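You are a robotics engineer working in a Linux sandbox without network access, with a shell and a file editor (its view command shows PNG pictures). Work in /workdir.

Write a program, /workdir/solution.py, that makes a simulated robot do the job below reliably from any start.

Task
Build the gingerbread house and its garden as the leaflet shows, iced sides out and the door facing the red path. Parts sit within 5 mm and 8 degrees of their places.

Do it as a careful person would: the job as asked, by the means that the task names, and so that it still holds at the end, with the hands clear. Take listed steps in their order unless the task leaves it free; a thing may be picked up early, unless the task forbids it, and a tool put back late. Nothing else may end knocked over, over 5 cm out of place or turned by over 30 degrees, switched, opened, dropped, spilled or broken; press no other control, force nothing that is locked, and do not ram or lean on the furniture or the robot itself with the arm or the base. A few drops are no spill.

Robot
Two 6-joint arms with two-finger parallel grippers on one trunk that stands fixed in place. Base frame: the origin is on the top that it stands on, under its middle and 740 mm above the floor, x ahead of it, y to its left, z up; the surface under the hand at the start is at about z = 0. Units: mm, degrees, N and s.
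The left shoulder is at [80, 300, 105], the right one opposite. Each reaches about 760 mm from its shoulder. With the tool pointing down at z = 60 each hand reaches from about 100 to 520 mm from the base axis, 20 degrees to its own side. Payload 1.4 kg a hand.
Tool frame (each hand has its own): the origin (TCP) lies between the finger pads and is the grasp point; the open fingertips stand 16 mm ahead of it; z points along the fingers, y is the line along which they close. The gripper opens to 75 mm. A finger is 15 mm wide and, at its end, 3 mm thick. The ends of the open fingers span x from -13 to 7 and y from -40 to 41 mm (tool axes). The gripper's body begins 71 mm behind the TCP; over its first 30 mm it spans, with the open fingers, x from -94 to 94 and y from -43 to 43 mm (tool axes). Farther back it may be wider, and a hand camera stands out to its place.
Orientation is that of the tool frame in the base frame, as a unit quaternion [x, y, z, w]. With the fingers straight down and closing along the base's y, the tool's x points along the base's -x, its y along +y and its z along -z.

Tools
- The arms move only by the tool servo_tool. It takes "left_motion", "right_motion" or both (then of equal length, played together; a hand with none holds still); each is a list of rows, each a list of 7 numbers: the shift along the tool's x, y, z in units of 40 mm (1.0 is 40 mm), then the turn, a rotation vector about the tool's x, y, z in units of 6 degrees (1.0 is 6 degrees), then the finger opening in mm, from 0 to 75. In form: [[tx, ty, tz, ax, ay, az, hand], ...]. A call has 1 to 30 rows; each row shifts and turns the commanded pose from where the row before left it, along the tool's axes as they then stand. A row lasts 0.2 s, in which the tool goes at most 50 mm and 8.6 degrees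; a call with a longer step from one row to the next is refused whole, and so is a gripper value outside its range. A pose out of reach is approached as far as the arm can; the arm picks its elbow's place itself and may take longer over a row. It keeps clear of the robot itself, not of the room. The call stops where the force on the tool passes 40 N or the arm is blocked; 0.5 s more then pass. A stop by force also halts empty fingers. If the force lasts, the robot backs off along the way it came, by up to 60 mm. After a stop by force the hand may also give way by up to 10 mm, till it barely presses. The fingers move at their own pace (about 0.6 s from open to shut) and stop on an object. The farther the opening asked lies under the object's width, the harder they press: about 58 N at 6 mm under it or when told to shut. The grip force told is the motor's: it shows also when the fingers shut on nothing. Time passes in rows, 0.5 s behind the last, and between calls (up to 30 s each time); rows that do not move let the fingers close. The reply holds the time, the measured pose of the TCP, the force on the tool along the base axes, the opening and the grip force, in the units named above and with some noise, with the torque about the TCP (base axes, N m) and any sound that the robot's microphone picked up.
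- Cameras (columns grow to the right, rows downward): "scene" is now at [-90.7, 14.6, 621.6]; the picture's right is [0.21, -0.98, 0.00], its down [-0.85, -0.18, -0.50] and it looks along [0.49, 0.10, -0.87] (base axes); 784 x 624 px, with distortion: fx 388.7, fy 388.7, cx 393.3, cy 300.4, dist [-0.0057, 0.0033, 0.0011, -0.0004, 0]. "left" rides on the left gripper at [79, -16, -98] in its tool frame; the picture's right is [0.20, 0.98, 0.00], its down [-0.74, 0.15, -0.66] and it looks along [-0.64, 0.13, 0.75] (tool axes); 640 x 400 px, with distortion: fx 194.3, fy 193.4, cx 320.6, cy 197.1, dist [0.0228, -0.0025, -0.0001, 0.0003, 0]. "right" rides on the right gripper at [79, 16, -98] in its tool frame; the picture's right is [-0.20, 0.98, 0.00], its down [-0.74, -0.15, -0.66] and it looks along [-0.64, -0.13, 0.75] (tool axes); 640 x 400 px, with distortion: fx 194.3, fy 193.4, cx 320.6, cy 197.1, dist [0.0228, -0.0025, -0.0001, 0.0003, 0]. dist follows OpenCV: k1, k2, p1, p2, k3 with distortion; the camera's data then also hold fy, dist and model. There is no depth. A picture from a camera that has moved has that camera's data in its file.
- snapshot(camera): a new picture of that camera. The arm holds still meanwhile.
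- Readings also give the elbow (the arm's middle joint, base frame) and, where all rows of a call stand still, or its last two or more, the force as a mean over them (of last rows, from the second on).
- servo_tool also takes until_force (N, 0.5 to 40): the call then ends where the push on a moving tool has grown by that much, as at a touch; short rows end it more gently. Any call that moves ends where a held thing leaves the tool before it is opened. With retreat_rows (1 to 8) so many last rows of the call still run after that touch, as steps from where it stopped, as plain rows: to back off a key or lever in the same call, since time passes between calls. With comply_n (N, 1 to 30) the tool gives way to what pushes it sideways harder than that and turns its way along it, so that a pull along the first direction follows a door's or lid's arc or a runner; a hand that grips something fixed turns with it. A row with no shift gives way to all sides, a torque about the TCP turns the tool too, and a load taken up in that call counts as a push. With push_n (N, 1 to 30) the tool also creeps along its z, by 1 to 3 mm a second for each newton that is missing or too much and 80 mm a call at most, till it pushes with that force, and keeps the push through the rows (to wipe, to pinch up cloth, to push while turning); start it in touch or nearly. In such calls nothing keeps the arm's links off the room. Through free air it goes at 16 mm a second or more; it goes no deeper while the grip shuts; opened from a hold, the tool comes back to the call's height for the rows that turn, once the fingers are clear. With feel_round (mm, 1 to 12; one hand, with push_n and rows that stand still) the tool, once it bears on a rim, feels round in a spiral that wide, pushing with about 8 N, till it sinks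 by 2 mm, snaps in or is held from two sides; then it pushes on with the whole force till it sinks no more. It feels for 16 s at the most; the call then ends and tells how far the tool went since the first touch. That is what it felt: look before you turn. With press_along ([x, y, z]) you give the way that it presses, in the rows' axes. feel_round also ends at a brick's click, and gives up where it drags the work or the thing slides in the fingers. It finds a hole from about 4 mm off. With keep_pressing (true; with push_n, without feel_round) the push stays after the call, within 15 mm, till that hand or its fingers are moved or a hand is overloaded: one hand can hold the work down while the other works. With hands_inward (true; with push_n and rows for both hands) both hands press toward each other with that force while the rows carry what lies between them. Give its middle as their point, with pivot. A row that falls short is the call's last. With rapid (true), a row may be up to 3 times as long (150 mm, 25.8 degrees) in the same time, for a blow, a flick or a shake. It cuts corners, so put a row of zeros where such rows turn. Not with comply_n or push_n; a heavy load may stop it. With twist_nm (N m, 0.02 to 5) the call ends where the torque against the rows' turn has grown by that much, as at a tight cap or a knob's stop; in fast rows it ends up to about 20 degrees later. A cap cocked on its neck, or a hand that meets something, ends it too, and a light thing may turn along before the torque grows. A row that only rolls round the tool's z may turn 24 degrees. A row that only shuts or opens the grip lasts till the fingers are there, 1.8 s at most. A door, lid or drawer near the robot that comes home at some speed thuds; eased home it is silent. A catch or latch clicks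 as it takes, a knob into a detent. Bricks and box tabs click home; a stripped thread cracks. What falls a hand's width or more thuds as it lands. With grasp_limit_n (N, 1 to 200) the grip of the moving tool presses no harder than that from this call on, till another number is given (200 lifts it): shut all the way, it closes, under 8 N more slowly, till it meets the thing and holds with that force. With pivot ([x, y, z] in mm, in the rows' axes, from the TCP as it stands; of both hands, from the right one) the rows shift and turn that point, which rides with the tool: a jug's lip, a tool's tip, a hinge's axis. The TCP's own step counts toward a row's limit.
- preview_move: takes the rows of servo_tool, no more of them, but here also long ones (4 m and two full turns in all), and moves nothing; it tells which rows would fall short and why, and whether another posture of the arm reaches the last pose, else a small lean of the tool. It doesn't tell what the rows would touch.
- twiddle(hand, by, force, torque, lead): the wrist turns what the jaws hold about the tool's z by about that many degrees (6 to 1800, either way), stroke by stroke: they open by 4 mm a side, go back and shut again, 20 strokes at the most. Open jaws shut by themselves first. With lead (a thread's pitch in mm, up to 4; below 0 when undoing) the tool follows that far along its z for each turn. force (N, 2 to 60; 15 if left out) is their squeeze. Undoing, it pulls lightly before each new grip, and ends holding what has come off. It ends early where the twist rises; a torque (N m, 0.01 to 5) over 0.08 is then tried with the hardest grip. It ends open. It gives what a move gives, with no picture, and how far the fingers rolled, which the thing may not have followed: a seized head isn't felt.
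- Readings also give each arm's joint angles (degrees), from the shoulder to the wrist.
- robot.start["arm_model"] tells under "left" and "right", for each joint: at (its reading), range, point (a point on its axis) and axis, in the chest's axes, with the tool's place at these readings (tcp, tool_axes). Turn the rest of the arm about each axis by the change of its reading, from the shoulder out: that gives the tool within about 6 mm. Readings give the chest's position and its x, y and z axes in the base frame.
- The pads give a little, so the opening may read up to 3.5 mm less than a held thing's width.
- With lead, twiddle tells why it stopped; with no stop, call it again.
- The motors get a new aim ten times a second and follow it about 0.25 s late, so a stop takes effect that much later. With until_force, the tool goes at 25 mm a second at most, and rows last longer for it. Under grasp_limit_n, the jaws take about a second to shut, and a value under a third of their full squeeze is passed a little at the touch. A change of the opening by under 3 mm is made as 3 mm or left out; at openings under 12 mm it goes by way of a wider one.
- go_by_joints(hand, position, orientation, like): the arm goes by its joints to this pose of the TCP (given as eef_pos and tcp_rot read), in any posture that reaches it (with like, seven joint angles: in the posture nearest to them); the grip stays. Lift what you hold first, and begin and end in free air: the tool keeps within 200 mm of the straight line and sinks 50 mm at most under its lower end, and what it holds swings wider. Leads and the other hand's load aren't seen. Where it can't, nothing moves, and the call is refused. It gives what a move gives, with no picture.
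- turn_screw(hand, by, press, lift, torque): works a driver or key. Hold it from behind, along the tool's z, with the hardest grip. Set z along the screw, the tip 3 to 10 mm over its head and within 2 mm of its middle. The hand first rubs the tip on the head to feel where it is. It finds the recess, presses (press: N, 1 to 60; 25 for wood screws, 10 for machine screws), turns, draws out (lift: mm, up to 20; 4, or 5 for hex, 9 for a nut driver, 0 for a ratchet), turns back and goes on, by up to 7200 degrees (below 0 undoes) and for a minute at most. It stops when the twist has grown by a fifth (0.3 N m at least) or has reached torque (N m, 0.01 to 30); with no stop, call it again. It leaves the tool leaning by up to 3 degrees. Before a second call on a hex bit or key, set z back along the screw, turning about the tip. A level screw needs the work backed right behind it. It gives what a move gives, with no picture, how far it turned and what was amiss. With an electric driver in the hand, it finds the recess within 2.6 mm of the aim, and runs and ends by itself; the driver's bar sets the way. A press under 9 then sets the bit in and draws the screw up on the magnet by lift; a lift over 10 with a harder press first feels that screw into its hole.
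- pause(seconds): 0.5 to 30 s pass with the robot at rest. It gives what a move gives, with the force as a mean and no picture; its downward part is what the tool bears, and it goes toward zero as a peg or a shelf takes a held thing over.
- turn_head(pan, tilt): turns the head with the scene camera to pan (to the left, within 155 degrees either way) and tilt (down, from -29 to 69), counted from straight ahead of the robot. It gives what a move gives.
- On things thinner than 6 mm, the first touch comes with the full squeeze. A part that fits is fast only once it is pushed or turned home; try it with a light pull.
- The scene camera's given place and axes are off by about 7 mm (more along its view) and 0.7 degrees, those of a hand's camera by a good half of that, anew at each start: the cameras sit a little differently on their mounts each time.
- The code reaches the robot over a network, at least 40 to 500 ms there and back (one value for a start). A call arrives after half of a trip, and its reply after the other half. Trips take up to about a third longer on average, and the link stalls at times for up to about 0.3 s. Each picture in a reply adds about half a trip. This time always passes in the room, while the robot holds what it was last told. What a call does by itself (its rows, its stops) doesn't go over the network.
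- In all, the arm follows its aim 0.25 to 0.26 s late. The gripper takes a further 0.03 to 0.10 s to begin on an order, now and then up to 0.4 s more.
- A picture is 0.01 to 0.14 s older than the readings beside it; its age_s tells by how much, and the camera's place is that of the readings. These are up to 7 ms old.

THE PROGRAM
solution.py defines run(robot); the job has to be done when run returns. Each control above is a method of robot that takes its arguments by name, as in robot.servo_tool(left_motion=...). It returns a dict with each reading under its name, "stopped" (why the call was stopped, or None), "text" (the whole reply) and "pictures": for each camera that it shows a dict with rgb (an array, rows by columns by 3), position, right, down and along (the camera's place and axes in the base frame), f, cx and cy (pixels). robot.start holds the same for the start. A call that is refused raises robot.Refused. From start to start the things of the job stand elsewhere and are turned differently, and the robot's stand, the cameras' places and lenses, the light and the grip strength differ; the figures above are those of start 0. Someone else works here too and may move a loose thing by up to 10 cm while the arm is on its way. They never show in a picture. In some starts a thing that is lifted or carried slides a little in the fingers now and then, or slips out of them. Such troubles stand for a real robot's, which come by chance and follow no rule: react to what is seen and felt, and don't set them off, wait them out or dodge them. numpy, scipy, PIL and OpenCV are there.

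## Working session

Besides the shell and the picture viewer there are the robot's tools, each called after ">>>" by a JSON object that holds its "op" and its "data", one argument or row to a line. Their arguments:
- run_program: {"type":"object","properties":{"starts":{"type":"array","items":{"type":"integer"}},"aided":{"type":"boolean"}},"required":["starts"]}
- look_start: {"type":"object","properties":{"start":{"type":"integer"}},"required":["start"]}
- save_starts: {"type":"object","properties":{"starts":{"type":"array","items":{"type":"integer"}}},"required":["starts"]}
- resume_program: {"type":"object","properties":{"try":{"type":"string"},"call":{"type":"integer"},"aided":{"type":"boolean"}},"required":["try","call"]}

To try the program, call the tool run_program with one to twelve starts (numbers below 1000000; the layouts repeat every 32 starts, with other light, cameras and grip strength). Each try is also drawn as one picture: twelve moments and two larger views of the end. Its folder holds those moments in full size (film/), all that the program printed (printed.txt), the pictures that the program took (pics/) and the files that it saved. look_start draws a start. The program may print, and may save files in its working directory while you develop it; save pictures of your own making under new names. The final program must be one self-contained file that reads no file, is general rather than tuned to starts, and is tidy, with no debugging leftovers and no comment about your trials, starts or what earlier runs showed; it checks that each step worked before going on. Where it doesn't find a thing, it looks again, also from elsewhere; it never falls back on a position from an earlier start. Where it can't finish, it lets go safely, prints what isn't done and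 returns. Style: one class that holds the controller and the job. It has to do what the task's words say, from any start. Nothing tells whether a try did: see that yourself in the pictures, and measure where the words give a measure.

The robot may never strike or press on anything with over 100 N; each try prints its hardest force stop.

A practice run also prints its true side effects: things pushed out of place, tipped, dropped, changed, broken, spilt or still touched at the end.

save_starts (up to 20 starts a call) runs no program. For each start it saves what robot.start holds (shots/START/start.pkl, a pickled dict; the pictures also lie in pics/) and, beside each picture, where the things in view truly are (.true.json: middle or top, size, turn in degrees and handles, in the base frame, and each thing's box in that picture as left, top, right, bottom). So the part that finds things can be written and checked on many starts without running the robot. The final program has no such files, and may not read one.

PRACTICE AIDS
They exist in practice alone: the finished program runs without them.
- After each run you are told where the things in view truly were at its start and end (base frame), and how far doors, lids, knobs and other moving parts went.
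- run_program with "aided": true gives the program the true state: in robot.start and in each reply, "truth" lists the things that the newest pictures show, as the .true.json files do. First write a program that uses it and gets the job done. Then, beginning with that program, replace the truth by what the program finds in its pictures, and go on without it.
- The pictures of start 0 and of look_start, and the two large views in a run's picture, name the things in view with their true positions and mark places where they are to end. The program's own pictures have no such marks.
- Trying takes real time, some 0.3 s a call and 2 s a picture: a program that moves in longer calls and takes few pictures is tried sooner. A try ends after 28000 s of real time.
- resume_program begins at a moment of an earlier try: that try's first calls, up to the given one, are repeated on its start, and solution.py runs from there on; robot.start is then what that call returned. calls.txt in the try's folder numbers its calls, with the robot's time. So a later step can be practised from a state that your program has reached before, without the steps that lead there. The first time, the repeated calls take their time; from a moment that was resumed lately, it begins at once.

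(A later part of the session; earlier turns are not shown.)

```bash
cd /workdir; cat src/5_*.py
```

```text
# ---------------------------------------------------------------- the controller and the job

# An arm's errors, per joint: offset, sag per N m, change over the range, play; then the twist of its foot.
JOINT_PLAY = np.array([0.16, 0.07, 0.07, 0.12, 0.2, 0.15])
ARM_SPREAD = np.diag(np.r_[np.r_[[1.2, 1.2, 1.2, 2, 2, 3.5], [0.01, 0.1, 0.2, 0.8, 2, 2], [0.3] * 6, JOINT_PLAY] ** 2,
                           np.diag(spread(1.5, 0.2))])
JOINT_MIDDLE = np.array([0.0, 25, 75, 60, 0, 0])
FIT_FLOOR = spread(0.12, 0.15)
ON_TABLE = spread((1, 1, 0.02), (0.01, 0.01, 0.4))
IN_SLOT = spread((0.8, 0.7, 0.3), (1.0, 0.4, 0.9))
IN_JAWS = spread((1, 0.1, 1), (0.2, 1.6, 0.2))
ASTRAY = spread(3, 5)
SEEN_WELL = 0.52
SIZE_DOUBT = {"board": 0.0005, "jaws": 0.0, "lollipop": 0.025, "gumdrop": 0.025, "stick": 0.015}
PAD_GIVE = 0.8
ROW_UNITS = np.r_[[40.0] * 3, [6 * DEGREE] * 3]
DITHER = np.array([0.95, 1.8, -2.2, 1.7, 1.5, 1.3])
NUDGES = [(0, 0), (0, 0), (0, 0), (2, 0), (-2, 0), (0, 1.6), (0, -1.6), (4, 0), (-4, 0)]
SPARE_OPENING, HOVER, LEAST_ROOM = 18.0, 20.0, 3.0
PARK = np.array([50.0, -20, 100, 70, 0, 0])


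class Trouble(Exception):
    """A step did not work out as it should."""


class Builder:
    def __init__(self, robot):
        self.robot = robot
        self.random = np.random.default_rng(0)
        self.covariance = np.zeros((0, 0))
        self.frames, self.things, self.parts, self.arms = [], [], [], {}
        for hand, side in SIDES.items():
            joints = read_joints(hand, robot.start)
            arm = self.add_frame(hand, None, ARM_SPREAD, side=side, errors=np.zeros(len(ARM_SPREAD)), joints=joints,
                                 command=joints, opening=75.0, width=75.0, held=None, span=None, parked=False, trust=0.0)
            arm.camera = self.add_frame(hand, arm, spread(2.8, 0.45), CAMERA_MOUNTS[hand], white=None)
            arm.jaws = self.add_frame("jaws", arm, spread(0.25, 0.4), slack=None)
            self.arms[hand] = arm
        self.head = self.add_frame("head", None, spread(1e-3, 1e-3))
        self.scene = self.add_frame("scene", self.head, spread((5, 5, 9), 0.7), white=None)
        self.board = self.add_thing("board", slack=9 * ON_TABLE)
        self.trays = {name: self.add_thing("tray", slack=9 * ON_TABLE) for name in STOCK}
        self.tops = [self.board, *self.trays.values()]
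        self.seats = leaflet_seats(self.board)
        self.surroundings, self.gaze = [], None
        for name, tray in self.trays.items():
            for form, pose in STOCK[name]:
                part = self.add_part(form)
                part.station, part.slack = station(tray, pose, TAB), 4 * IN_SLOT
                self.reset(part, tray, pose, 2 * IN_SLOT)
        for form in LOOSE:
            self.add_part(form)

    # ------------------------------------------------------------ what is where

    def add_frame(self, name, parent, covariance, pose=np.eye(4), errors=None, **more):
        """Adds an arm, a camera or a thing to the filter; its error is a twist in its own frame."""
        start = len(self.covariance)
        frame = Record(name=name, parent=parent, pose=pose, errors=errors, at=slice(start, start + len(covariance)), **more)
        self.covariance = np.pad(self.covariance, (0, len(covariance)))
        self.frames.append(frame)
        self.loosen(frame, covariance)
        return frame

    def add_thing(self, form, slack):
        """Slack is how far the thing may have slid when it is not quite where it was."""
        thing = self.add_frame(form, None, slack, shape=SHAPES[form], slack=slack, found=False)
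        self.things.append(thing)
        return thing

    def add_part(self, form):
        part = self.add_thing(form, slack=ASTRAY)
        vars(part).update(kind=KINDS[form], station=None, looks=0, setbacks=0)
        self.parts.append(part)
        return part

    def loosen(self, frame, covariance):
        self.covariance[frame.at, frame.at] += covariance

    def reset(self, frame, parent, pose, covariance):
        """Forgets a thing's pose and takes this one, relative to the parent."""
        frame.parent, frame.pose = parent, pose
        self.covariance[frame.at] = self.covariance[:, frame.at] = 0
        self.loosen(frame, covariance)

    def remap(self, frame, mapping):
        self.covariance[frame.at] = mapping @ self.covariance
        self.covariance[:, frame.at] = self.covariance @ mapping.T

    def attach(self, frame, parent, turn=np.eye(4)):
        """Lets a thing move with another parent from now on; a turn of its symmetry may rename its axes."""
        world = self.where(frame) @ turn
        self.remap(frame, adjoint(inverse(world)) @ (self.twists(frame) - self.twists(parent)))
        frame.parent, frame.pose = parent, inverse(self.where(parent)) @ world

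    def error_basis(self, arm, joints):
        terms = (np.ones(6), gravity_torques(arm.side, joints), (joints - JOINT_MIDDLE) / 50, np.ones(6))
        return np.hstack([np.diag(term) for term in terms])

    def joint_error(self, arm, joints):
        return self.error_basis(arm, joints) @ arm.errors[:24]

    def arm_pose(self, arm, joints):
        return from_twist(arm.errors[24:]) @ tool_pose(arm.side, joints + self.joint_error(arm, joints))

    def aim(self, arm, pose):
        """The joint readings at which the tool truly has this pose."""
        joints = solve_joints(arm.side, inverse(from_twist(arm.errors[24:])) @ pose)
        return joints - self.joint_error(arm, joints - self.joint_error(arm, joints))

    def where(self, frame):
        if frame is None:
            return np.eye(4)
        if frame.errors is None:
            return self.where(frame.parent) @ frame.pose
        return self.arm_pose(frame, frame.joints)

    def twists(self, frame):
        """How each of the filter's errors moves the frame, as twists in the base frame."""
        if frame is None:
            return np.zeros((6, len(self.covariance)))
        matrix = self.twists(frame.parent)
        if frame.errors is None:
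            matrix[:, frame.at] = adjoint(self.where(frame))
        else:
            by_joint = joint_twists(frame.side, frame.joints) @ self.error_basis(frame, frame.joints)
            matrix[:, frame.at] = np.hstack([by_joint, np.eye(6)])
        return matrix

    def relative_errors(self, frame, reference):
        """How each of the filter's errors moves the frame against the reference, in the frame's axes."""
        return adjoint(inverse(self.where(frame))) @ (self.twists(frame) - self.twists(reference))

    def doubt(self, frame, reference):
        mapping = self.relative_errors(frame, reference)
        return mapping @ self.covariance @ mapping.T + 1e-12 * np.eye(6)

    def correct(self, frame, reference, twist, information):
        """Takes in that the frame is best estimated as off by this twist, with that much new information."""
        shared = self.covariance @ self.relative_errors(frame, reference).T
        prior = self.doubt(frame, reference)
        change = shared @ np.linalg.solve(prior, twist)
        self.covariance -= shared @ np.linalg.solve(np.eye(6) + information @ prior, information) @ shared.T
        self.covariance = (self.covariance + self.covariance.T) / 2
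        for other in self.frames:
            if other.errors is None:
                other.pose = other.pose @ from_twist(change[other.at])
            else:
                other.errors = other.errors + change[other.at]

    def constrain(self, frame, reference, slopes, errors, deviation):
        """Takes in that these errors, which change with the frame's twist by the slopes, are about zero."""
        information = slopes.T @ slopes / deviation ** 2
        total = np.linalg.inv(self.doubt(frame, reference)) + information
        self.correct(frame, reference, np.linalg.solve(total, -slopes.T @ errors / deviation ** 2), information)

    def track_arm(self, arm, joints):
        """Takes new joint readings; the play of the joints is known less the farther they have moved."""
        kept = np.exp(-np.abs(joints - arm.joints).max() / 12)
        play = slice(arm.at.start + 18, arm.at.start + 24)
        self.covariance[play] *= kept
        self.covariance[:, play] *= kept
        self.covariance[play, play] += np.diag((1 - kept ** 2) * JOINT_PLAY ** 2)
        arm.errors[18:24] *= kept
        arm.joints = joints

    def known(self):
        return [thing for thing in self.things if thing.found]

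    def middle(self, thing):
        return apply(self.where(thing), (thing.shape.low + thing.shape.high) / 2)[0]

    def ground(self, points):
        """The height of the table, board or tray under each point."""
        heights = np.zeros(points.shape[:-1])
        for top in self.tops:
            pose = self.where(top)
            over = (np.abs(apply(inverse(pose), points)[..., :2]) < top.shape.high[:2]).all(-1)
            heights[over] = pose[2, 3]
        return heights

    # ------------------------------------------------------------ seeing

    def take_view(self, camera):
        picture = self.robot.snapshot(camera=camera.name)["pictures"][camera.name]
        view = make_view(picture, camera)
        if camera is self.scene:
            self.head.pose = picture_pose(picture)
        else:
            arm = camera.parent
            self.track_arm(arm, solve_joints(arm.side, picture_pose(picture) @ inverse(CAMERA_MOUNTS[arm.name])))
            arm.jaws.shape = jaw_shape(arm.width)
            self.observe(view, arm.jaws)
        return view

    def arm_balls(self, arm):
        hand = carried(self.where(arm), hand_balls(arm.side, arm.width))
        return np.vstack([hand, link_balls(arm.side, arm.joints)])

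    def obstruction(self, view, thing):
        """A test for which points (base frame) are hidden by the robot or by things other than this one."""
        eye = self.where(view.camera)[:3, 3]
        balls = np.vstack([POLE_BALLS] + [self.arm_balls(arm) for arm in self.arms.values() if arm.jaws is not thing])
        balls = balls[length(balls[:, :3] - eye) > balls[:, 3] + 45]
        others = [(other.shape, inverse(self.where(other))) for other in self.known() if other is not thing]

        def hidden(points):
            blocked = behind_balls(eye, points, balls)
            for form, local in others:
                blocked |= blocks_sight(form, (local @ np.r_[eye, 1])[:3], apply(local, points), -0.3)
            return blocked | (points[:, 2] < -2)
        return hidden

    def edges_in_sight(self, view, thing):
        """A function from the thing's pose in the camera's frame to those of its edge samples that show. A held
        thing is narrower along the jaws' way."""
        camera, hidden, form = self.where(view.camera), self.obstruction(view, thing), thing.shape
        for arm in self.arms.values():
            if arm.held is thing:
                squeeze = np.diag([1, min(1, (arm.width + PAD_GIVE) / arm.span), 1, 1])
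                form = shape((form.solids, form.edges), frame=inverse(thing.pose) @ squeeze @ thing.pose)

        def visible(pose):
            edges = facing_edges(view, pose, form.edges, 400)
            edges = edges[~blocks_sight(form, inverse(pose)[:3, 3], edges["point"], 0.6)]
            return edges[~hidden(apply(camera @ pose, edges["point"]))]
        return visible

    def fit(self, view, thing, slack=0.0):
        """Fits the thing's edges to the picture, within what is known of its pose; changes nothing."""
        root = np.linalg.cholesky(self.doubt(thing, view.camera) + slack)
        pose = inverse(self.where(view.camera)) @ self.where(thing)
        strains = [SIZE_DOUBT.get(thing.name.split()[-1], 0.005) * np.eye(3)]
        if any(arm.held is thing for arm in self.arms.values()):
            strains.append(0.015 * np.outer(thing.pose[1, :3], thing.pose[1, :3]))
        if thing.name == "roof" and pose[2, 3] < 150:
            view = halved(view)
        result = fit_edges(view, pose, root, self.edges_in_sight(view, thing), np.array(strains), self.random)
        if result:
            result.slack = slack
        return result

    def accept(self, view, thing, result):
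        self.loosen(thing, result.slack)
        information = result.information @ np.linalg.inv(np.eye(6) + FIT_FLOOR @ result.information)
        self.correct(thing, view.camera, result.twist, information)
        if thing is self.board and view.camera.white is None:
            snow = np.c_[self.random.uniform(-100, 100, (400, 2)), np.zeros(400)]
            snow = apply(inverse(self.where(view.camera)) @ self.where(thing), snow)
            colours = sample(view.image, project(view, snow[in_picture(view, snow)])[None])[0]
            view.camera.white = np.median(colours[colours[:, 2] >= np.percentile(colours[:, 2], 70)], 0)

    def observe(self, view, thing):
        """Updates the thing from the picture. True if it was seen, False if it is missing, None if out of sight."""
        result = self.fit(view, thing)
        if result is None:
            return None
        slid = thing.slack is not None and self.fit(view, thing, thing.slack)
        if slid and slid.evidence > result.evidence + 3 + 0.04 * len(result.edges):
            result = slid
        if result.quality > SEEN_WELL:
            self.accept(view, thing, result)
        return bool(result.quality > SEEN_WELL)

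    def look(self, camera, *things):
        """Takes a picture and updates the things from it in turn; tells what was seen of the last."""
        view = self.take_view(camera)
        return [self.observe(view, thing) for thing in things if thing and thing.found][-1]
```

```bash
cd /workdir; cat src/6_*.py src/7_*.py
```

```text
    # ------------------------------------------------------------ finding things

    def scan(self, view, thing, guesses, covariance, least):
        """Tries the thing at each guessed pose, and takes the best fit if it has that much evidence."""
        before, best = (thing.parent, thing.pose, self.covariance.copy()), None
        for guess in guesses:
            self.reset(thing, None, guess, covariance)
            result = self.fit(view, thing)
            if result and result.quality > SEEN_WELL and result.evidence > (best.evidence if best else least):
                best, best.guess = result, guess
        thing.parent, thing.pose, self.covariance = before
        if best:
            self.reset(thing, None, best.guess, covariance)
            self.accept(view, thing, best)
            thing.found = True
        return best is not None

    def locate(self, view, top, guesses, covariance):
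        """Looks for the board or a tray with the parts that stand on it, unless it shows where it was."""
        bare, load = top.shape, [part for part in self.parts if part.parent is top]
        top.shape = group([(bare, np.eye(4))] + [(part.shape, part.pose) for part in load])
        for part in load:
            part.found = False
        still = top.found and self.fit(view, top, top.slack)
        if not top.found or still and still.quality < 0.45 and len(still.edges) > 100:
            self.scan(view, top, guesses, covariance, 45 if top is self.board else 30)
        top.shape = bare
        for part in load:
            part.found = top.found

    def patches(self, view, part):
        """Places on the table, board or trays where the picture shows a patch of the part's tint and size."""
        camera, kind_ = self.where(view.camera), part.kind
        middles, areas = blobs(view, kind_.tint)
        middles, areas = middles[areas > 8], areas[areas > 8]
        if not len(areas):
            return []
        eye, rays = camera[:3, 3], sight_lines(view, middles) @ camera[:3, :3].T
        height = apply(kind_.rests[0], kind_.mark)[0, 2]
        depths = (height + BOARD_TOP - eye[2]) / np.minimum(rays[:, 2], -1e-3)
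        ground = self.ground(eye + depths[:, None] * rays)
        depths = (height + ground - eye[2]) / np.minimum(rays[:, 2], -1e-3)
        spots = eye + depths[:, None] * rays
        misfit = np.abs(np.log(areas * (depths / view.focal[0]) ** 2 / length(rays) / kind_.patch))
        free = self.clearance(np.c_[spots, np.zeros(len(spots))][:, None], self.obstacles(part)) > 1
        good = (misfit < 1.1) & free & (spots[:, 0] > -30) & (spots[:, 0] < 740) & (np.abs(spots[:, 1]) < 900)
        good &= ~self.obstruction(view, part)(spots - height * UP + 3 * UP)
        return [np.r_[spots[k, :2], ground[k]] for k in np.argsort(misfit) if good[k]][:4]

    def spot(self, view, part, near=None):
        """Looks for a part that lies loose anywhere in the picture, or only near a point."""
        spots = [p for p in self.patches(view, part) if near is None or length(p - near) < 60]
        guesses = [shift(*p) @ turn @ rest for p in spots for rest in part.kind.rests for turn in SPINS[::2]]
        if self.scan(view, part, guesses, spread(5, 9), least=3):
            part.station, part.slack, part.looks = None, ASTRAY, 0
        return part.found

    def viewpoints(self, arm, target, distances, count):
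        """Joint readings, clear of everything, at which the hand's camera has the target ahead of the fingers."""
        def draw(low, high):
            return self.random.uniform(low, high, count)
        pan = np.degrees(np.arctan2(target[1] - 300 * arm.side, target[0] - 60))
        turns = spin("z", pan + draw(-25, 25)) @ spin("y", draw(-50, 0)) @ spin("x", draw(-30, 30)) @ spin("z", draw(-100, 100))
        cameras = turns @ POINT_DOWN @ arm.camera.pose
        sights = unit(np.c_[draw(-0.4, 0.4), draw(-0.65, -0.2), np.ones(count)]) * draw(*distances)[:, None]
        cameras[:, :3, 3] = target - np.einsum("nij,nj->ni", cameras[:, :3, :3], sights)
        joints = solve_joints(arm.side, cameras @ inverse(arm.camera.pose)) - self.joint_error(arm, arm.joints)
        joints = joints[joint_room(joints) > 8][:250]
        joints = joints[tool_pose(arm.side, joints)[:, 2, 3] > 75]
        return joints[self.arm_clearance(arm, joints) > 32] if len(joints) else joints

    def gain(self, arm, joints, thing):
        """How much a picture from these joint readings would tell about the thing."""
        now, arm.joints = arm.joints, joints
        view = Record(camera=arm.camera, **HAND_LENS)
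        pose = inverse(self.where(arm.camera)) @ self.where(thing)
        edges, doubt = self.edges_in_sight(view, thing)(pose), self.doubt(thing, arm.camera)
        arm.joints = now
        _, normals, _, slopes = linearise(view, pose, edges)
        slopes = np.einsum("ni,nij->nj", normals, slopes) * min(1, 60 / (len(edges) + 1)) ** 0.5
        return np.linalg.slogdet(np.eye(6) + 3 * slopes.T @ slopes @ doubt)[1] + 2 * np.log(len(edges) + 1)

    def face(self, arm, thing, distances=(130, 230)):
        """Moves the hand to where its camera learns most about the thing. False if it cannot get there."""
        if thing is not self.other(arm).held:
            self.make_room(arm)
        for widen in (1, 1.5, 2):
            choices = self.viewpoints(arm, self.middle(thing), np.multiply(distances, widen), 1500)[:24]
            if len(choices):
                merits = [self.gain(arm, q, thing) - np.abs(q - arm.joints).max() / 60 for q in choices]
                self.travel(arm, choices[np.argmax(merits)])
                return True
        return False

    def other(self, arm):
        return self.arms["right" if arm.side > 0 else "left"]

    def nearer_arm(self, point):
        return self.arms["left" if point[1] > 0 else "right"]

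    def inspect(self, part):
        """Learns a loose part's pose from close by, or finds that it is not there."""
        arm = self.nearer_arm(self.middle(part))
        for _ in range(6):
            if not self.face(arm, part, (110, 190)):
                break
            view = self.take_view(arm.camera)
            if part.looks == 0 or not self.observe(view, part):
                part.found, near = False, self.middle(part)
                if not self.spot(view, part, near):
                    raise Trouble(f"the {part.name} is not where it was seen")
            part.looks += 1
            if part.looks >= 3:
                break

    def search_views(self, near):
        """Pictures from the head, and then from both hands over the table, beginning near a point."""
        for arm in self.arms.values():
            self.park(arm)
        for y in sorted((-450, 0, 450), key=lambda y: abs(y - near[1])):
            yield self.overview(y)
        board = self.where(self.board)[1, 3] if self.board.found else 0
        targets = [np.array([x, board + y, 0]) for x in (150, 370, 590) for y in range(-560, 561, 224)]
        for target in sorted(targets, key=lambda p: length(p - near)) if self.surroundings else ():
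            arm = self.nearer_arm(target)
            self.make_room(arm)
            choices = self.viewpoints(arm, target, (230, 400), 3000)
            if len(choices):
                eyes = (tool_pose(arm.side, choices) @ arm.camera.pose)[:, :3, 3]
                self.travel(arm, choices[np.argmax(unit(eyes - target)[:, 2])])
                yield self.take_view(arm.camera)

    def search(self, parts):
        """Looks around till these parts are found."""
        for view in self.search_views(self.middle(parts[0])):
            if view.camera.white is not None and all([part.found or self.spot(view, part) for part in parts]):
                return
        raise Trouble("cannot find the " + ", ".join(part.name for part in parts if not part.found))

    def overview(self, y):
        """A picture from the head, turned to that side of the table."""
        if y != self.gaze:
            pan, tilt = np.degrees([np.arctan2(y, 420), np.arctan2(620, np.hypot(420, y))])
            self.read(self.robot.turn_head(pan=float(pan), tilt=float(tilt)))
            self.gaze = y
        return self.take_view(self.scene)

    def loose_parts(self):
        return [part for part in self.parts if part.parent is None]

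    def find_board_and_trays(self):
        for view in self.search_views(np.zeros(3)):
            guesses = [shift(335, y, BOARD_TOP) @ spin("z", yaw) for y in range(-360, 361, 60) for yaw in (-9, 9)]
            self.locate(view, self.board, guesses, spread((28, 25, 0.3), (0.1, 0.1, 6)))
            for name, side in (("tray", -1), ("rack", 1)) if self.board.found else ():
                guesses = [shift(x, self.where(self.board)[1, 3] + side * y, TRAY_TOP)
                           for x in (295, 330, 365) for y in range(250, 401, 30)]
                self.locate(view, self.trays[name], guesses, spread((15, 12, 0.3), (0.1, 0.1, 5)))
            if all(top.found for top in self.tops):
                return
        raise Trouble("cannot find the board and both trays")

    def review(self):
        """Checks from the head that nothing has been moved, and looks for what has."""
        view = self.overview(round(self.where(self.board)[1, 3] / 150) * 150)
        for top in self.tops:
            guesses = [shift(x, y, 0) @ self.where(top) @ spin("z", yaw)
                       for x in range(-90, 91, 45) for y in range(-90, 91, 45) for yaw in (-14, 0, 14)]
            self.locate(view, top, guesses, spread((18, 18, 0.3), (0.1, 0.1, 6)))
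        for part in self.loose_parts():
            part.found = part.found and not self.has_gone(view, part)
        for part in self.loose_parts():
            part.found or self.spot(view, part)

    def has_gone(self, view, part):
        """Whether a loose part's place is in plain sight, with no patch of its tint there."""
        centre = apply(self.where(part), part.kind.mark)
        around = centre + 14 * np.array([(1, 0, 0), (-1, 0, 0), (0, 1, 0), (0, -1, 0), (0, 0, 0)]) + 3 * UP
        local = apply(inverse(self.where(view.camera)), around)
        if self.obstruction(view, part)(around).any() or not in_picture(view, local).all():
            return False
        middles, areas = blobs(view, part.kind.tint)
        reach = (12 + part.kind.patch ** 0.5 / 4) * view.focal[0] / local[-1, 2]
        return not (length(middles[areas > 5] - project(view, local[-1])) < reach).any()

    def survey(self):
        """Finds everything, and learns the errors of arms and cameras from close views of the board and trays."""
        for arm in self.arms.values():
            self.glide(arm, shift(-15, 0, 45) @ self.where(arm) @ spin("y", -15))
        self.find_board_and_trays()
        self.surroundings = [(SHAPES[form], self.where(self.trays["tray"]) @ pose) for form, pose in SURROUNDINGS.items()]
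        for view in itertools.islice(self.search_views(np.zeros(3)), 3):
            for part in self.loose_parts():
                part.found or self.spot(view, part)
        for arm, name in zip(self.arms.values(), ("rack", "tray")):
            stock = [part for part in self.parts if part.parent is self.trays[name]]
            for thing in [self.board] * 4 + [stock[0], stock[3], stock[-1 if name == "rack" else 6]]:
                if self.face(arm, thing, (180, 260)):
                    self.look(arm.camera, *([thing] if thing is self.board else stock))

    # ------------------------------------------------------------ moving

    def read(self, reply):
        for hand, arm in self.arms.items():
            self.track_arm(arm, read_joints(hand, reply))
            arm.width = reply[hand + "_gripper_width"]

    def play(self, arm, path, **options):
        """Commands the joint angles of the path, one row each."""
        arm.parked = False
        for start in range(0, len(path), 30):
            piece = path[start:start + 30]
            poses = tool_pose(arm.side, np.vstack([arm.command, piece]))
            rows = [[*map(float, to_twist(step) / ROW_UNITS), float(arm.opening)] for step in inverse(poses[:-1]) @ poses[1:]]
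            reply = self.robot.servo_tool(**{arm.name + "_motion": rows}, **options)
            self.read(reply)
            arm.command = piece[-1]
            stop = reply["stopped"] or ("out of reach" in reply["text"] and "a pose was out of reach")
            if stop:
                arm.command, arm.trust = arm.joints, 0.0
            if arm.held and arm.width < 2.5:
                self.lose(arm)
            if stop:
                raise Trouble(f"the {arm.name} arm stopped: {stop}")

    def shaken(self, path, strengths):
        """The path with a dither that frees the joints from their friction."""
        return path + np.outer(strengths * (-1.0) ** np.arange(len(path)), DITHER)

    def settle(self, arm, path, strengths, free=True):
        """Plays the path, and lets the dither die away at its end so that the arm rests where it is told to be. In
        free air that also shows where the robot takes its command to be, which is otherwise only summed up."""
        rest = np.tile(path[-1], (8, 1))
        self.play(arm, self.shaken(np.vstack([path, rest]), np.r_[np.broadcast_to(strengths, len(path)), np.linspace(1, 0, 8)]))
        if free:
            arm.command = arm.command + (1 - arm.trust) * (arm.joints - arm.command)
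            arm.trust = 0.6

    def glide(self, arm, pose, step=7.0, free=True):
        """Takes the tool along a straight line to the pose."""
        start = self.arm_pose(arm, arm.command)
        twist = to_twist(inverse(start) @ pose)
        count = int(max(length(twist[:3]) / step, length(twist[3:]) / (1.8 * DEGREE))) + 1
        path = np.array([self.aim(arm, start @ from_twist(share * twist)) for share in np.arange(1, count + 1) / count])
        if joint_room(path).min() < 1:
            raise Trouble(f"the {arm.name} arm cannot reach that far")
        self.settle(arm, path, 0.85, free)

    def obstacles(self, *ignored):
        held = [arm.held for arm in self.arms.values()]
        things = [thing for thing in self.known() if not any(thing is other for other in [*ignored, *held])]
        return self.surroundings + [(thing.shape, self.where(thing)) for thing in things]

    def clearance(self, balls, obstacles, robot=np.vstack([POLE_BALLS, BASE_BALLS]), most=45.0, table=True):
        """The least gap, up to a limit, between each set of balls and the table, the obstacles and the robot."""
        centres, radii = balls[..., :3].reshape(-1, 3), balls[..., 3].ravel()
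        gaps = np.minimum(centres[:, 2] - radii, most) if table else np.full(len(radii), most)
        low, high = centres - (radii + most)[:, None], centres + (radii + most)[:, None]
        floor, roof = low.min(0), high.max(0)
        for form, pose in obstacles:
            hull = apply(pose, form.hull)
            if (hull.min(0) < roof).all() and (hull.max(0) > floor).all():
                near = np.flatnonzero(((low < hull.max(0)) & (high > hull.min(0))).all(1))
                gaps[near] = np.minimum(gaps[near], surface_distance(form, apply(inverse(pose), centres[near])) - radii[near])
        for *centre, radius in robot[((robot[:, :3] + robot[:, 3:] > floor) & (robot[:, :3] - robot[:, 3:] < roof)).all(1)]:
            near = np.flatnonzero((low[:, 2] < centre[2] + radius) & (np.abs(centres[:, 1] - centre[1]) < radius + 2 * most))
            gaps[near] = np.minimum(gaps[near], length(centres[near] - centre) - radius - radii[near])
        return gaps.reshape(balls.shape[:-1]).min(-1)

    def arm_clearance(self, arm, joints):
        """The room around the arm and what it holds at each of these joint readings."""
        joints = joints + self.joint_error(arm, joints.mean(0))
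        balls = hand_balls(arm.side, arm.width if arm.held else max(arm.width, arm.opening))
        if arm.held:
            hull = apply(arm.jaws.pose @ arm.held.pose, arm.held.shape.hull)
            balls = np.vstack([balls, np.c_[hull, np.zeros(len(hull))]])
        tools, folded = from_twist(arm.errors[24:]) @ tool_pose(arm.side, joints), fold_gap(arm.side, joints, balls)
        balls = np.concatenate([carried(tools, balls), link_balls(arm.side, joints)[:, 4:]], 1)
        other = self.other(arm)
        robot = [POLE_BALLS, BASE_BALLS, link_balls(other.side, other.joints), carried(self.where(other), HAND_BOUNDS)]
        return np.minimum(self.clearance(balls, self.obstacles(), np.vstack(robot)), 2 * folded)

    def leg(self, arm, start, goal, ends):
        """Closely spaced joint readings from start to goal, the room at each, and a cost that grows with tightness.
        Less room will do near the ends of the whole way, given as (tool position, room there)."""
        distance = length((goal - start) * JOINT_REACH)
        path = np.linspace(start, goal, int(distance / 14) + 2)
        gaps, tips = self.arm_clearance(arm, path), tool_pose(arm.side, path)[:, :3, 3]
        needed = np.min([np.minimum(min(0.6 * gap, gap - 2) + 0.04 * length(tips - tip), 14) for tip, gap in ends], 0)
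        tightness = np.mean((np.maximum(30 - gaps, 0) / 8) ** 2)
        return Record(path=path, gaps=gaps, cost=30 + distance * (1 + tightness) if (gaps > needed).all() else np.inf)

    def raised(self, arm, joints):
        """Postures with the tool higher up."""
        pose = tool_pose(arm.side, joints)
        lifted = solve_joints(arm.side, shift(0, 0, np.array([25, 55, 90, 140])) @ pose)
        backed = solve_joints(arm.side, pose @ shift(0, 0, np.array([-35, -80])))
        leaned = joints + [(0, -s, e, p, 0, 0) for s, e, p in ((5, 1, 0), (10, 4, 2), (17, 7, 0), (28, 14, 0))]
        upright = [(joints[0] + pan, *fold, 0, joints[5]) for pan in (-20, 0, 20) for fold in ((-25, 85, 80), (5, 55, 80))]
        return np.vstack([lifted, backed, leaned, upright])

    def route(self, arm, goal):
        """A clear way through joint space: the cheapest chain of legs over raised and random postures."""
        nodes = np.array([arm.command, goal])
        ends = list(zip(tool_pose(arm.side, nodes)[:, :3, 3], self.arm_clearance(arm, nodes)))
        extra, legs = np.vstack([self.raised(arm, joints) for joints in nodes]), {}
        for _ in range(5):
            extra = extra[joint_room(extra) > 2]
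            if len(extra):
                nodes = np.vstack([nodes, extra[self.arm_clearance(arm, extra) > min(ends[0][1], ends[1][1], 14) - 1]])
            guesses = cdist(nodes * JOINT_REACH, nodes * JOINT_REACH) + 30
            for trial in range(70):
                costs = guesses * (1 + 0.15 * trial)
                for pair, leg in legs.items():
                    costs[pair] = leg.cost
                before, chain = dijkstra(costs, indices=0, return_predecessors=True)[1], [1]
                while chain[0] > 0:
                    chain.insert(0, before[chain[0]])
                if chain[0] < 0:
                    break
                untried = [pair for pair in zip(chain, chain[1:]) if pair not in legs]
                if not untried:
                    return [legs[pair] for pair in zip(chain, chain[1:])]
                for pair in untried:
                    legs[pair] = self.leg(arm, *nodes[list(pair)], ends)
            extra = nodes[self.random.integers(len(nodes), size=30)]
            extra = extra + self.random.normal((0, -6, 2, 0, 0, 0), 10, (30, 6)) * self.random.uniform(0.2, 1.3, (30, 1))
        raise Trouble(f"no clear way for the {arm.name} arm")

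    def travel(self, arm, goal, settle=False):
        """Goes to the joint readings by a clear way; where there is little room, slowly and with dither."""
        rows = []
        for leg in self.route(arm, goal):
            poses = tool_pose(arm.side, leg.path)
            steps = inverse(poses[:-1]) @ poses[1:]
            sweeps = Rotation.from_matrix(steps[:, :3, :3]).magnitude() / DEGREE
            gaps = np.minimum(leg.gaps[1:], leg.gaps[:-1])
            times = np.maximum(length(steps[:, :3, 3]) / np.clip(gaps, 8, 42), sweeps / np.clip(gaps / 4, 2.5, 7.5))
            clock = np.r_[0, np.cumsum(times + 1e-6)]
            ticks = np.linspace(0, clock[-1], int(clock[-1]) + 2)[1:]
            rows += list(np.transpose([np.interp(ticks, clock, column) for column in np.c_[leg.path, leg.gaps].T]))
        rows = np.array(rows)
        strengths = np.r_[0.6 * (rows[:-1, 6] < 13), 0]
        if settle:
            self.settle(arm, rows[:, :6], strengths)
        else:
            self.play(arm, self.shaken(rows[:, :6], strengths))

    def park(self, arm):
        if not arm.parked:
            self.travel(arm, PARK * [arm.side, 1, 1, 1, 1, 1])
            arm.parked = True

    def make_room(self, arm):
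        self.park(self.other(arm))
```

```bash
cd /workdir; cat src/8_*.py src/9_*.py
```

```text
    # ------------------------------------------------------------ choosing grasps and stations

    def at_station(self, place, height=0.0):
        """A part's pose at the station, or that far along the way out of it."""
        offset = place.way * height + place.aside * max(0.0, height - place.depth - 2)
        for seat, point in place.anchors:
            moved = apply(seat.part.pose, np.array(point, float)) - apply(seat.pose, np.array(point, float))
            offset = offset + moved[0] * [1, 1, 0] / len(place.anchors)
        return self.where(place.parent) @ shift(*offset) @ place.pose

    def departure(self, part):
        """The station that a part is at, as it truly stands or lies there."""
        origin, world = part.station or station(None, None), self.where(part)
        axes = world[:3, :3].T @ self.where(origin.parent)[:3, :3]
        level = np.degrees(np.arctan2(world[2, 1], world[2, 0])) if len(part.kind.turns) > 2 else 0
        return station(part, spin("z", level), origin.depth, axes @ origin.way, axes @ origin.aside)

    def withdrawn(self, arm, part, place, tools):
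        """Where the open hand comes from and goes to, for these tool poses on the part at the station: with the
        fingertips clear of the part, and tilted between its jaws as far as the joints need it."""
        pose = self.at_station(place)
        way = self.where(place.parent)[:3, :3] @ place.way
        rise = (apply(pose, part.shape.hull) @ way).max() - tools[..., :3, 3] @ way + 28
        options = np.array([shift(*np.multiply.outer(way, rise)) @ tools @ spin("y", tilt) for tilt in (0, 12, -12, 25, -25)])
        rooms = np.minimum(self.room(arm, options), 9)
        return np.take_along_axis(options, rooms.argmax(0)[None, ..., None, None], 0)[0]

    def room(self, arm, tools):
        return joint_room(solve_joints(arm.side, tools) - self.joint_error(arm, JOINT_MIDDLE))

    def grasp_costs(self, arm, part, place, holds, spare=SPARE_OPENING):
        """How awkward each grasp (columns) is with the part in each of its turns (rows) at the station."""
        holds_at = part.kind.turns[:, None] @ np.array([grasp.pose for grasp in holds])
        tools = self.at_station(place) @ holds_at
        usable = (tools[..., 2, 2] < -0.3) & (np.abs(tools[..., 2, 1]) < (0.8 if place.depth else 0.35))
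        usable[usable] = self.room(arm, tools[usable]) > LEAST_ROOM
        tools, widths = tools[usable], np.broadcast_to([grasp.width for grasp in holds], usable.shape)[usable]
        stages = np.array([tools, self.at_station(place, place.depth + HOVER) @ holds_at[usable],
                           self.withdrawn(arm, part, place, tools)])
        room = self.room(arm, stages).min(0)
        gaps = np.where(room > LEAST_ROOM, 8.0, 0)
        itself = [(part.shape, self.at_station(place))]
        for width, (stage, also) in itertools.product(np.unique(widths), zip(stages, (itself, [], []))):
            hand = hand_balls(arm.side, min(width + spare, 75))
            hand[:, 3] += 0.03 * length(hand[:, :3] - 16 * UP)
            chosen = (gaps > 0.5) & (widths == width)
            if chosen.any():
                joints = solve_joints(arm.side, stage[chosen])
                balls = np.concatenate([carried(stage[chosen], hand), link_balls(arm.side, joints)[:, 7:]], 1)
                gaps[chosen] = np.min([gaps[chosen], fold_gap(arm.side, joints, hand) - 4,
                                       self.clearance(balls, self.obstacles(part) + also, most=8.0)], 0)
        reach = length(tools[:, :2, 3] - [60, 300 * arm.side])
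        awkward = 10 / np.maximum(gaps, 0.1) + 14 / np.maximum(room - 1, 0.1) + (reach / 520) ** 4 + 2 * (1 + tools[:, 2, 2])
        costs = np.full(usable.shape, np.inf)
        costs[usable] = np.where(gaps > 0.5, awkward, np.inf)
        return costs + [grasp.cost for grasp in holds]

    def resting_places(self, part, count, rests):
        """Free places on the table or a tray where the part can be laid down in one of these poses."""
        hull, board = part.shape.hull[::3], self.where(self.board)
        spots = np.c_[self.random.uniform(90, 420, 1500), self.random.uniform(-330, 480, 1500), np.zeros(1500)]
        spots[:, 2] = self.ground(spots)
        rests = np.array(rests)[self.random.integers(len(rests), size=1500)]
        poses = shift(*spots.T) @ spin("z", self.random.uniform(0, 360, 1500)) @ rests
        points = apply(poses, hull)
        wider = points + 10 * unit((points - spots[:, None]) * [1, 1, 0])
        good = (self.ground(wider) == spots[:, 2:]).all(1) & (spots[:, 2] != board[2, 3])
        good &= spots[:, 1] < self.where(self.trays["rack"])[1, 3] + 130
        poses, points = poses[good], points[good]
        balls = np.concatenate([points, np.zeros(points.shape[:2] + (1,))], -1)
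        gaps = self.clearance(balls, self.obstacles(part, *self.tops), table=False)
        chosen = np.flatnonzero(gaps > 14)[:count]
        return [station(None, poses[k], toll=6 + 60 / gaps[k] + 2 * (poses[k, 2, 3] > TRAY_TOP)) for k in chosen]

    def lodgings(self, part, seat):
        """Other empty seats that the part can stand in for a while."""
        forms = LODGINGS.get(part.name, (part.name,))
        seats = [other for other in self.seats if other is not seat and other.form in forms and not other.part
                 and all(carrier.part for carrier, _ in other.anchors)]
        turns = FLIPS if len(part.kind.turns) == 1 else FLIPS[:1]
        return [Record(**{**vars(other), "pose": other.pose @ turn, "toll": 9.0}) for other in seats for turn in turns]

    def plan(self, part, seat, direct=True):
        """The arm, grasp and stations for the next move of the part toward its seat, with as few regrasps as will do.
        The stations come with the cost that is still to go from there."""
        holds, arms = part.kind.grasps, list(self.arms.values())

        def costs_at(place):
            return np.concatenate([self.grasp_costs(arm, part, place, holds) for arm in arms], 1)

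        origin = self.departure(part)
        taking = costs_at(origin)
        taking += self.random.exponential(4 * part.setbacks + 1e-6, taking.shape)
        places, costs = [seat], [costs_at(seat).min(0)]
        if not direct or (taking.min(0) + costs[0]).min() > 17:
            standing = part.name != "roof" and len(part.kind.turns) <= 2
            places += self.lodgings(part, seat) if standing else self.resting_places(part, 50, part.kind.rests)
            costs += [costs_at(place).min(0) for place in places[1:]]
        costs, to_go = np.array(costs), np.r_[0, np.full(len(places) - 1, np.inf)]
        for _ in range(3):
            holding = (costs + to_go[:, None]).min(0)
            to_go[1:] = (costs[1:] + holding).min(1) + [place.toll for place in places[1:]]
        if not direct:
            to_go = np.r_[np.inf, np.minimum(to_go[1:], 99)]
        totals = taking + (costs + to_go[:, None]).min(0)
        if not np.isfinite(totals.min()):
            raise Trouble(f"no way to take the {part.name} to its place")
        turn, choice = np.unravel_index(np.argmin(totals), totals.shape)
        self.attach(part, part.parent, origin.pose @ part.kind.turns[turn])
        order = np.argsort(np.minimum(costs[:, choice], 1e3) + to_go)[:8]
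        return arms[choice // len(holds)], holds[choice % len(holds)], [(places[k], to_go[k]) for k in order], totals.min()

    # ------------------------------------------------------------ handling a part

    def stray(self, part):
        """Notes that a part is not where it belongs, and has to be looked for."""
        self.attach(part, None)
        if part.station:
            part.station.part = None
        part.found, part.station, part.slack, part.looks = False, None, ASTRAY, 0

    def lose(self, arm):
        part, arm.held, arm.opening, arm.trust = arm.held, None, 30.0, 0.0
        self.stray(part)
        raise Trouble(f"the {part.name} slipped out of the {arm.name} hand")

    def grip(self, arm, opening):
        arm.opening = opening
        self.play(arm, np.array([arm.command]), grasp_limit_n=GRIP_FORCE)

    def pick(self, arm, part, grasp):
        """Takes the part and lifts it clear."""
        place = self.departure(part)
        place.pose = np.eye(4)
        self.make_room(arm)
        arm.opening = min(grasp.width + SPARE_OPENING, 75)
        self.travel(arm, self.aim(arm, self.withdrawn(arm, part, place, self.where(part) @ grasp.pose)), settle=True)
        if self.look(arm.camera, part) is False:
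            self.confirm(arm, part) if part.parent else self.inspect(part)
            raise Trouble(f"the {part.name} has to be approached anew")
        self.glide(arm, self.where(part) @ grasp.pose, free=False)
        self.look(arm.camera, part)
        if mismatch(self.where(arm), self.where(part) @ grasp.pose)[0] > 0.9:
            self.glide(arm, self.where(part) @ grasp.pose, free=False)
        start = self.arm_pose(arm, arm.command)
        back = self.withdrawn(arm, part, place, start)
        free, high = (self.at_station(place, place.depth + h) @ inverse(self.where(part)) @ start for h in (3, HOVER))
        self.grip(arm, 0.0)
        if not -4.5 < arm.width - grasp.width < 2.5:
            self.grip(arm, min(grasp.width + SPARE_OPENING, 75))
            self.glide(arm, back)
            part.looks = 0
            raise Trouble(f"the fingers missed the {part.name}")
        self.take(arm, part, grasp)
        if place.aside.any():
            self.glide(arm, free, step=4, free=False)
        self.glide(arm, high, step=4)

    def take(self, arm, part, grasp):
        """Notes that the part is in the jaws, which have centred it."""
        if part.parent:
            self.loosen(part.parent, ON_TABLE)
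        if part.station:
            part.station.part, part.station = None, None
        arm.held, arm.span, arm.trust = part, grasp.width, 0.0
        self.attach(part, arm.jaws)
        self.loosen(part, turned(spread((0.25, 1.5, 0.25), (2, 0.4, 2)), shift(0, 0, -8) @ part.pose))
        part.slack = turned(9 * IN_JAWS, shift(0, 0, -8) @ part.pose)
        across = part.pose[1, :3]
        slopes = np.c_[np.tile(across, (len(grasp.pinch), 1)), np.cross(grasp.pinch, across)]
        self.constrain(part, arm.jaws, slopes, apply(part.pose, grasp.pinch)[:, 1], 0.08)

    def tool_for(self, arm, pose):
        """The tool's pose that gives the held part this one."""
        return pose @ inverse(arm.jaws.pose @ arm.held.pose)

    def height_over(self, part, place):
        way = self.where(place.parent)[:3, :3] @ place.way
        return (self.where(part)[:3, 3] - self.at_station(place)[:3, 3]) @ way

    def choose_station(self, arm, part, options):
        """Takes from the options the best station for the part as it truly sits in the jaws, and renames its axes
        to suit. None if there is no such station."""
        hold = [Record(pose=inverse(arm.jaws.pose @ part.pose), width=arm.width, cost=0)]
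        costs = np.array([self.grasp_costs(arm, part, place, hold, 12)[:, 0] + to_go for place, to_go in options])
        if not np.isfinite(costs).any():
            return None
        choice, turn = np.unravel_index(np.argmin(costs), costs.shape)
        part.slack = turned(part.slack, inverse(part.kind.turns[turn]))
        self.attach(part, arm.jaws, inverse(part.kind.turns[turn]))
        return options.pop(choice)[0]

    def carriers(self, place):
        return [place.parent] + [seat.part for seat, _ in place.anchors]

    def watch(self, arm, *others):
        """Updates the held part, which may have slid far in the fingers, and these other things."""
        view, part = self.take_view(arm.camera), arm.held
        seen = [self.observe(view, thing) for thing in others if thing]
        if self.observe(view, part) is False:
            result = self.fit(view, part, 9 * part.slack)
            if result and result.quality > SEEN_WELL + 0.08:
                self.accept(view, part, result)
        return seen

    def second_opinion(self, arm, place):
        """Looks at the held part with the other hand, from the side that tells most."""
        other = self.other(arm)
        if self.face(other, arm.held):
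            self.look(other.camera, *self.carriers(place), arm.held)
            self.park(other)

    def line_up(self, arm, part, place, height):
        """Brings the held part to that height over the station, correcting by pictures."""
        sights = []
        for attempt in range(4):
            sights += self.watch(arm, *self.carriers(place))[:1]
            if sights == [False, False]:
                raise Trouble("the board is not where it was")
            if attempt and length(self.miss(part, place)) < 0.5 + 0.25 * attempt:
                break
            self.glide(arm, self.tool_for(arm, self.at_station(place, height)))

    def miss(self, part, place):
        """How far the part is to the side of its way into the station."""
        way = self.where(place.parent)[:3, :3] @ place.way
        return np.cross(self.where(part)[:3, 3] - self.at_station(place, self.height_over(part, place))[:3, 3], way)

    def insert(self, arm, part, place):
        """Brings the held part home at the station, trying a little to each side where it does not go in."""
        def press(height, nudge, step):
            self.glide(arm, self.tool_for(arm, self.at_station(place, height) @ shift(*nudge, 0)), step, free=False)
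            return self.height_over(part, place)

        self.travel(arm, self.aim(arm, self.tool_for(arm, self.at_station(place, place.depth + HOVER))), settle=True)
        for attempt, nudge in enumerate(NUDGES if place.depth else NUDGES[:2]):
            if attempt in (1, 5) and place.depth:
                self.loosen(part, part.slack / 4)
                self.second_opinion(arm, place)
            self.line_up(arm, part, place, place.depth + 5)
            if place.aside.any() or any(nudge):
                press(place.depth + 2, nudge, 3)
            entered = not place.depth or press(place.depth - 8, nudge, 1.8) < place.depth - 2.2
            if entered and press(-0.5, (0, 0), 2 + place.depth / 20) < (3.5 if place.depth else 6):
                return
            if place.parent:
                self.loosen(place.parent, ON_TABLE / 4)
            self.glide(arm, self.tool_for(arm, self.at_station(place, place.depth + 5)), 4)
        self.glide(arm, self.tool_for(arm, self.at_station(place, place.depth + HOVER)))
        raise Trouble(f"the {part.name} does not go in")

    def release(self, arm, part, place):
        """Lets go of the part, draws back and checks that it stays."""
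        back = self.withdrawn(arm, part, place, self.arm_pose(arm, arm.command))
        self.watch(arm, place.parent)
        self.attach(part, place.parent)
        self.loosen(part, IN_SLOT if place.parent else ASTRAY / 2)
        arm.held, arm.trust, part.station, place.part, part.looks, part.slack = None, 0.0, place, part, 0, ASTRAY
        self.grip(arm, min(arm.width + 14, 75))
        self.glide(arm, back)
        if place.parent:
            self.confirm(arm, part)

    def sits_well(self, part):
        """Whether the part is estimated to be at its station."""
        pose, target = self.where(part), self.at_station(part.station)
        offset = length(self.middle(part) - apply(target, (part.shape.low + part.shape.high) / 2)[0])
        return offset < 4.2 and (part.kind.turns[:, 2, 2] * (pose[:3, 2] @ target[:3, 2])).max() > np.cos(8 * DEGREE)

    def confirm(self, arm, part):
        """Checks by pictures, if need be from other sides, that the part stands at its station."""
        for attempt in range(3):
            if attempt and not self.face(arm, part):
                break
            seen = self.look(arm.camera, part.parent, part)
            if seen and self.sits_well(part):
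                return
        if seen is not None:
            self.stray(part)
            part.found = seen
            raise Trouble(f"the {part.name} does not sit in its place")

    def put_down(self, arm, part, options):
        """Sets the held part down at the best station that works; failing all, anywhere as it is held."""
        for _ in range(6):
            place = self.choose_station(arm, part, options)
            if place is None:
                held = self.where(part) * [1, 1, 1, 0] + shift(0, 0, 0) * [0, 0, 0, 1]
                rests = [shift(0, 0, -apply(held, part.shape.hull)[:, 2].min()) @ held]
                options = [(place, toll) for rests, toll in ((part.kind.rests, 0), (rests, 50))
                           for place in self.resting_places(part, 30, rests)]
                continue
            try:
                self.insert(arm, part, place)
            except Trouble as trouble:
                if not arm.held:
                    raise
                self.report(trouble)
                part.setbacks += 1
                self.review()
            else:
                return self.release(arm, part, place)
        raise Trouble(f"cannot put the {part.name} down")

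    def move_part(self, part, seat, direct=True):
        """One pick and place that brings the part to its seat, or nearer to it."""
        if part.parent is None:
            self.inspect(part)
        origin = part.station or station(None, self.where(part))
        arm, grasp, options, _ = self.plan(part, seat, direct)
        self.pick(arm, part, grasp)
        self.watch(arm)
        self.put_down(arm, part, options + [(origin, 200)])

    # ------------------------------------------------------------ the job

    def report(self, trouble):
        print("Trying again:", trouble)

    def is_placed(self, part):
        return any(seat.part is part for seat in self.seats)

    def over_board(self, part):
        local = apply(inverse(self.where(self.board)) @ self.where(part), part.shape.hull)
        return part.found and (np.abs(local[:, :2]) < self.board.shape.high[:2] - 5).all(1).any()

    def next_move(self, seat):
        """The move that is due for this seat: clearing the board comes first."""
        spare = [part for part in self.parts if part.name == seat.form and not self.is_placed(part)]
        part = max(spare, key=lambda part: (-part.setbacks // 3, part.parent is self.board or self.over_board(part),
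                                            self.middle(part)[1]))
        for other in self.loose_parts():
            if other is not part and other.setbacks < 4 and (self.over_board(other) or not other.found):
                goal = [goal for goal in self.seats if goal.form == other.name][-1]
                return other, station(self.board, goal.pose, goal.depth, goal.way), False
        return part, seat, True

    def fill(self, seat):
        """Works on a seat till its part is in it."""
        for _ in range(14):
            if seat.part or not all(self.carriers(seat)):
                break
            self.review()
            part, goal, direct = self.next_move(seat)
            try:
                if part.found:
                    self.move_part(part, goal, direct)
                else:
                    self.search([part])
            except Trouble as trouble:
                self.report(trouble)
                part.setbacks += 1
                if any(arm.held for arm in self.arms.values()):
                    raise
                if part.setbacks > 8:
                    break

    def build(self):
        self.survey()
        for seat in self.seats:
            self.fill(seat)
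        for arm in self.arms.values():
            self.park(arm)


def run(robot):
    Builder(robot).build()
```

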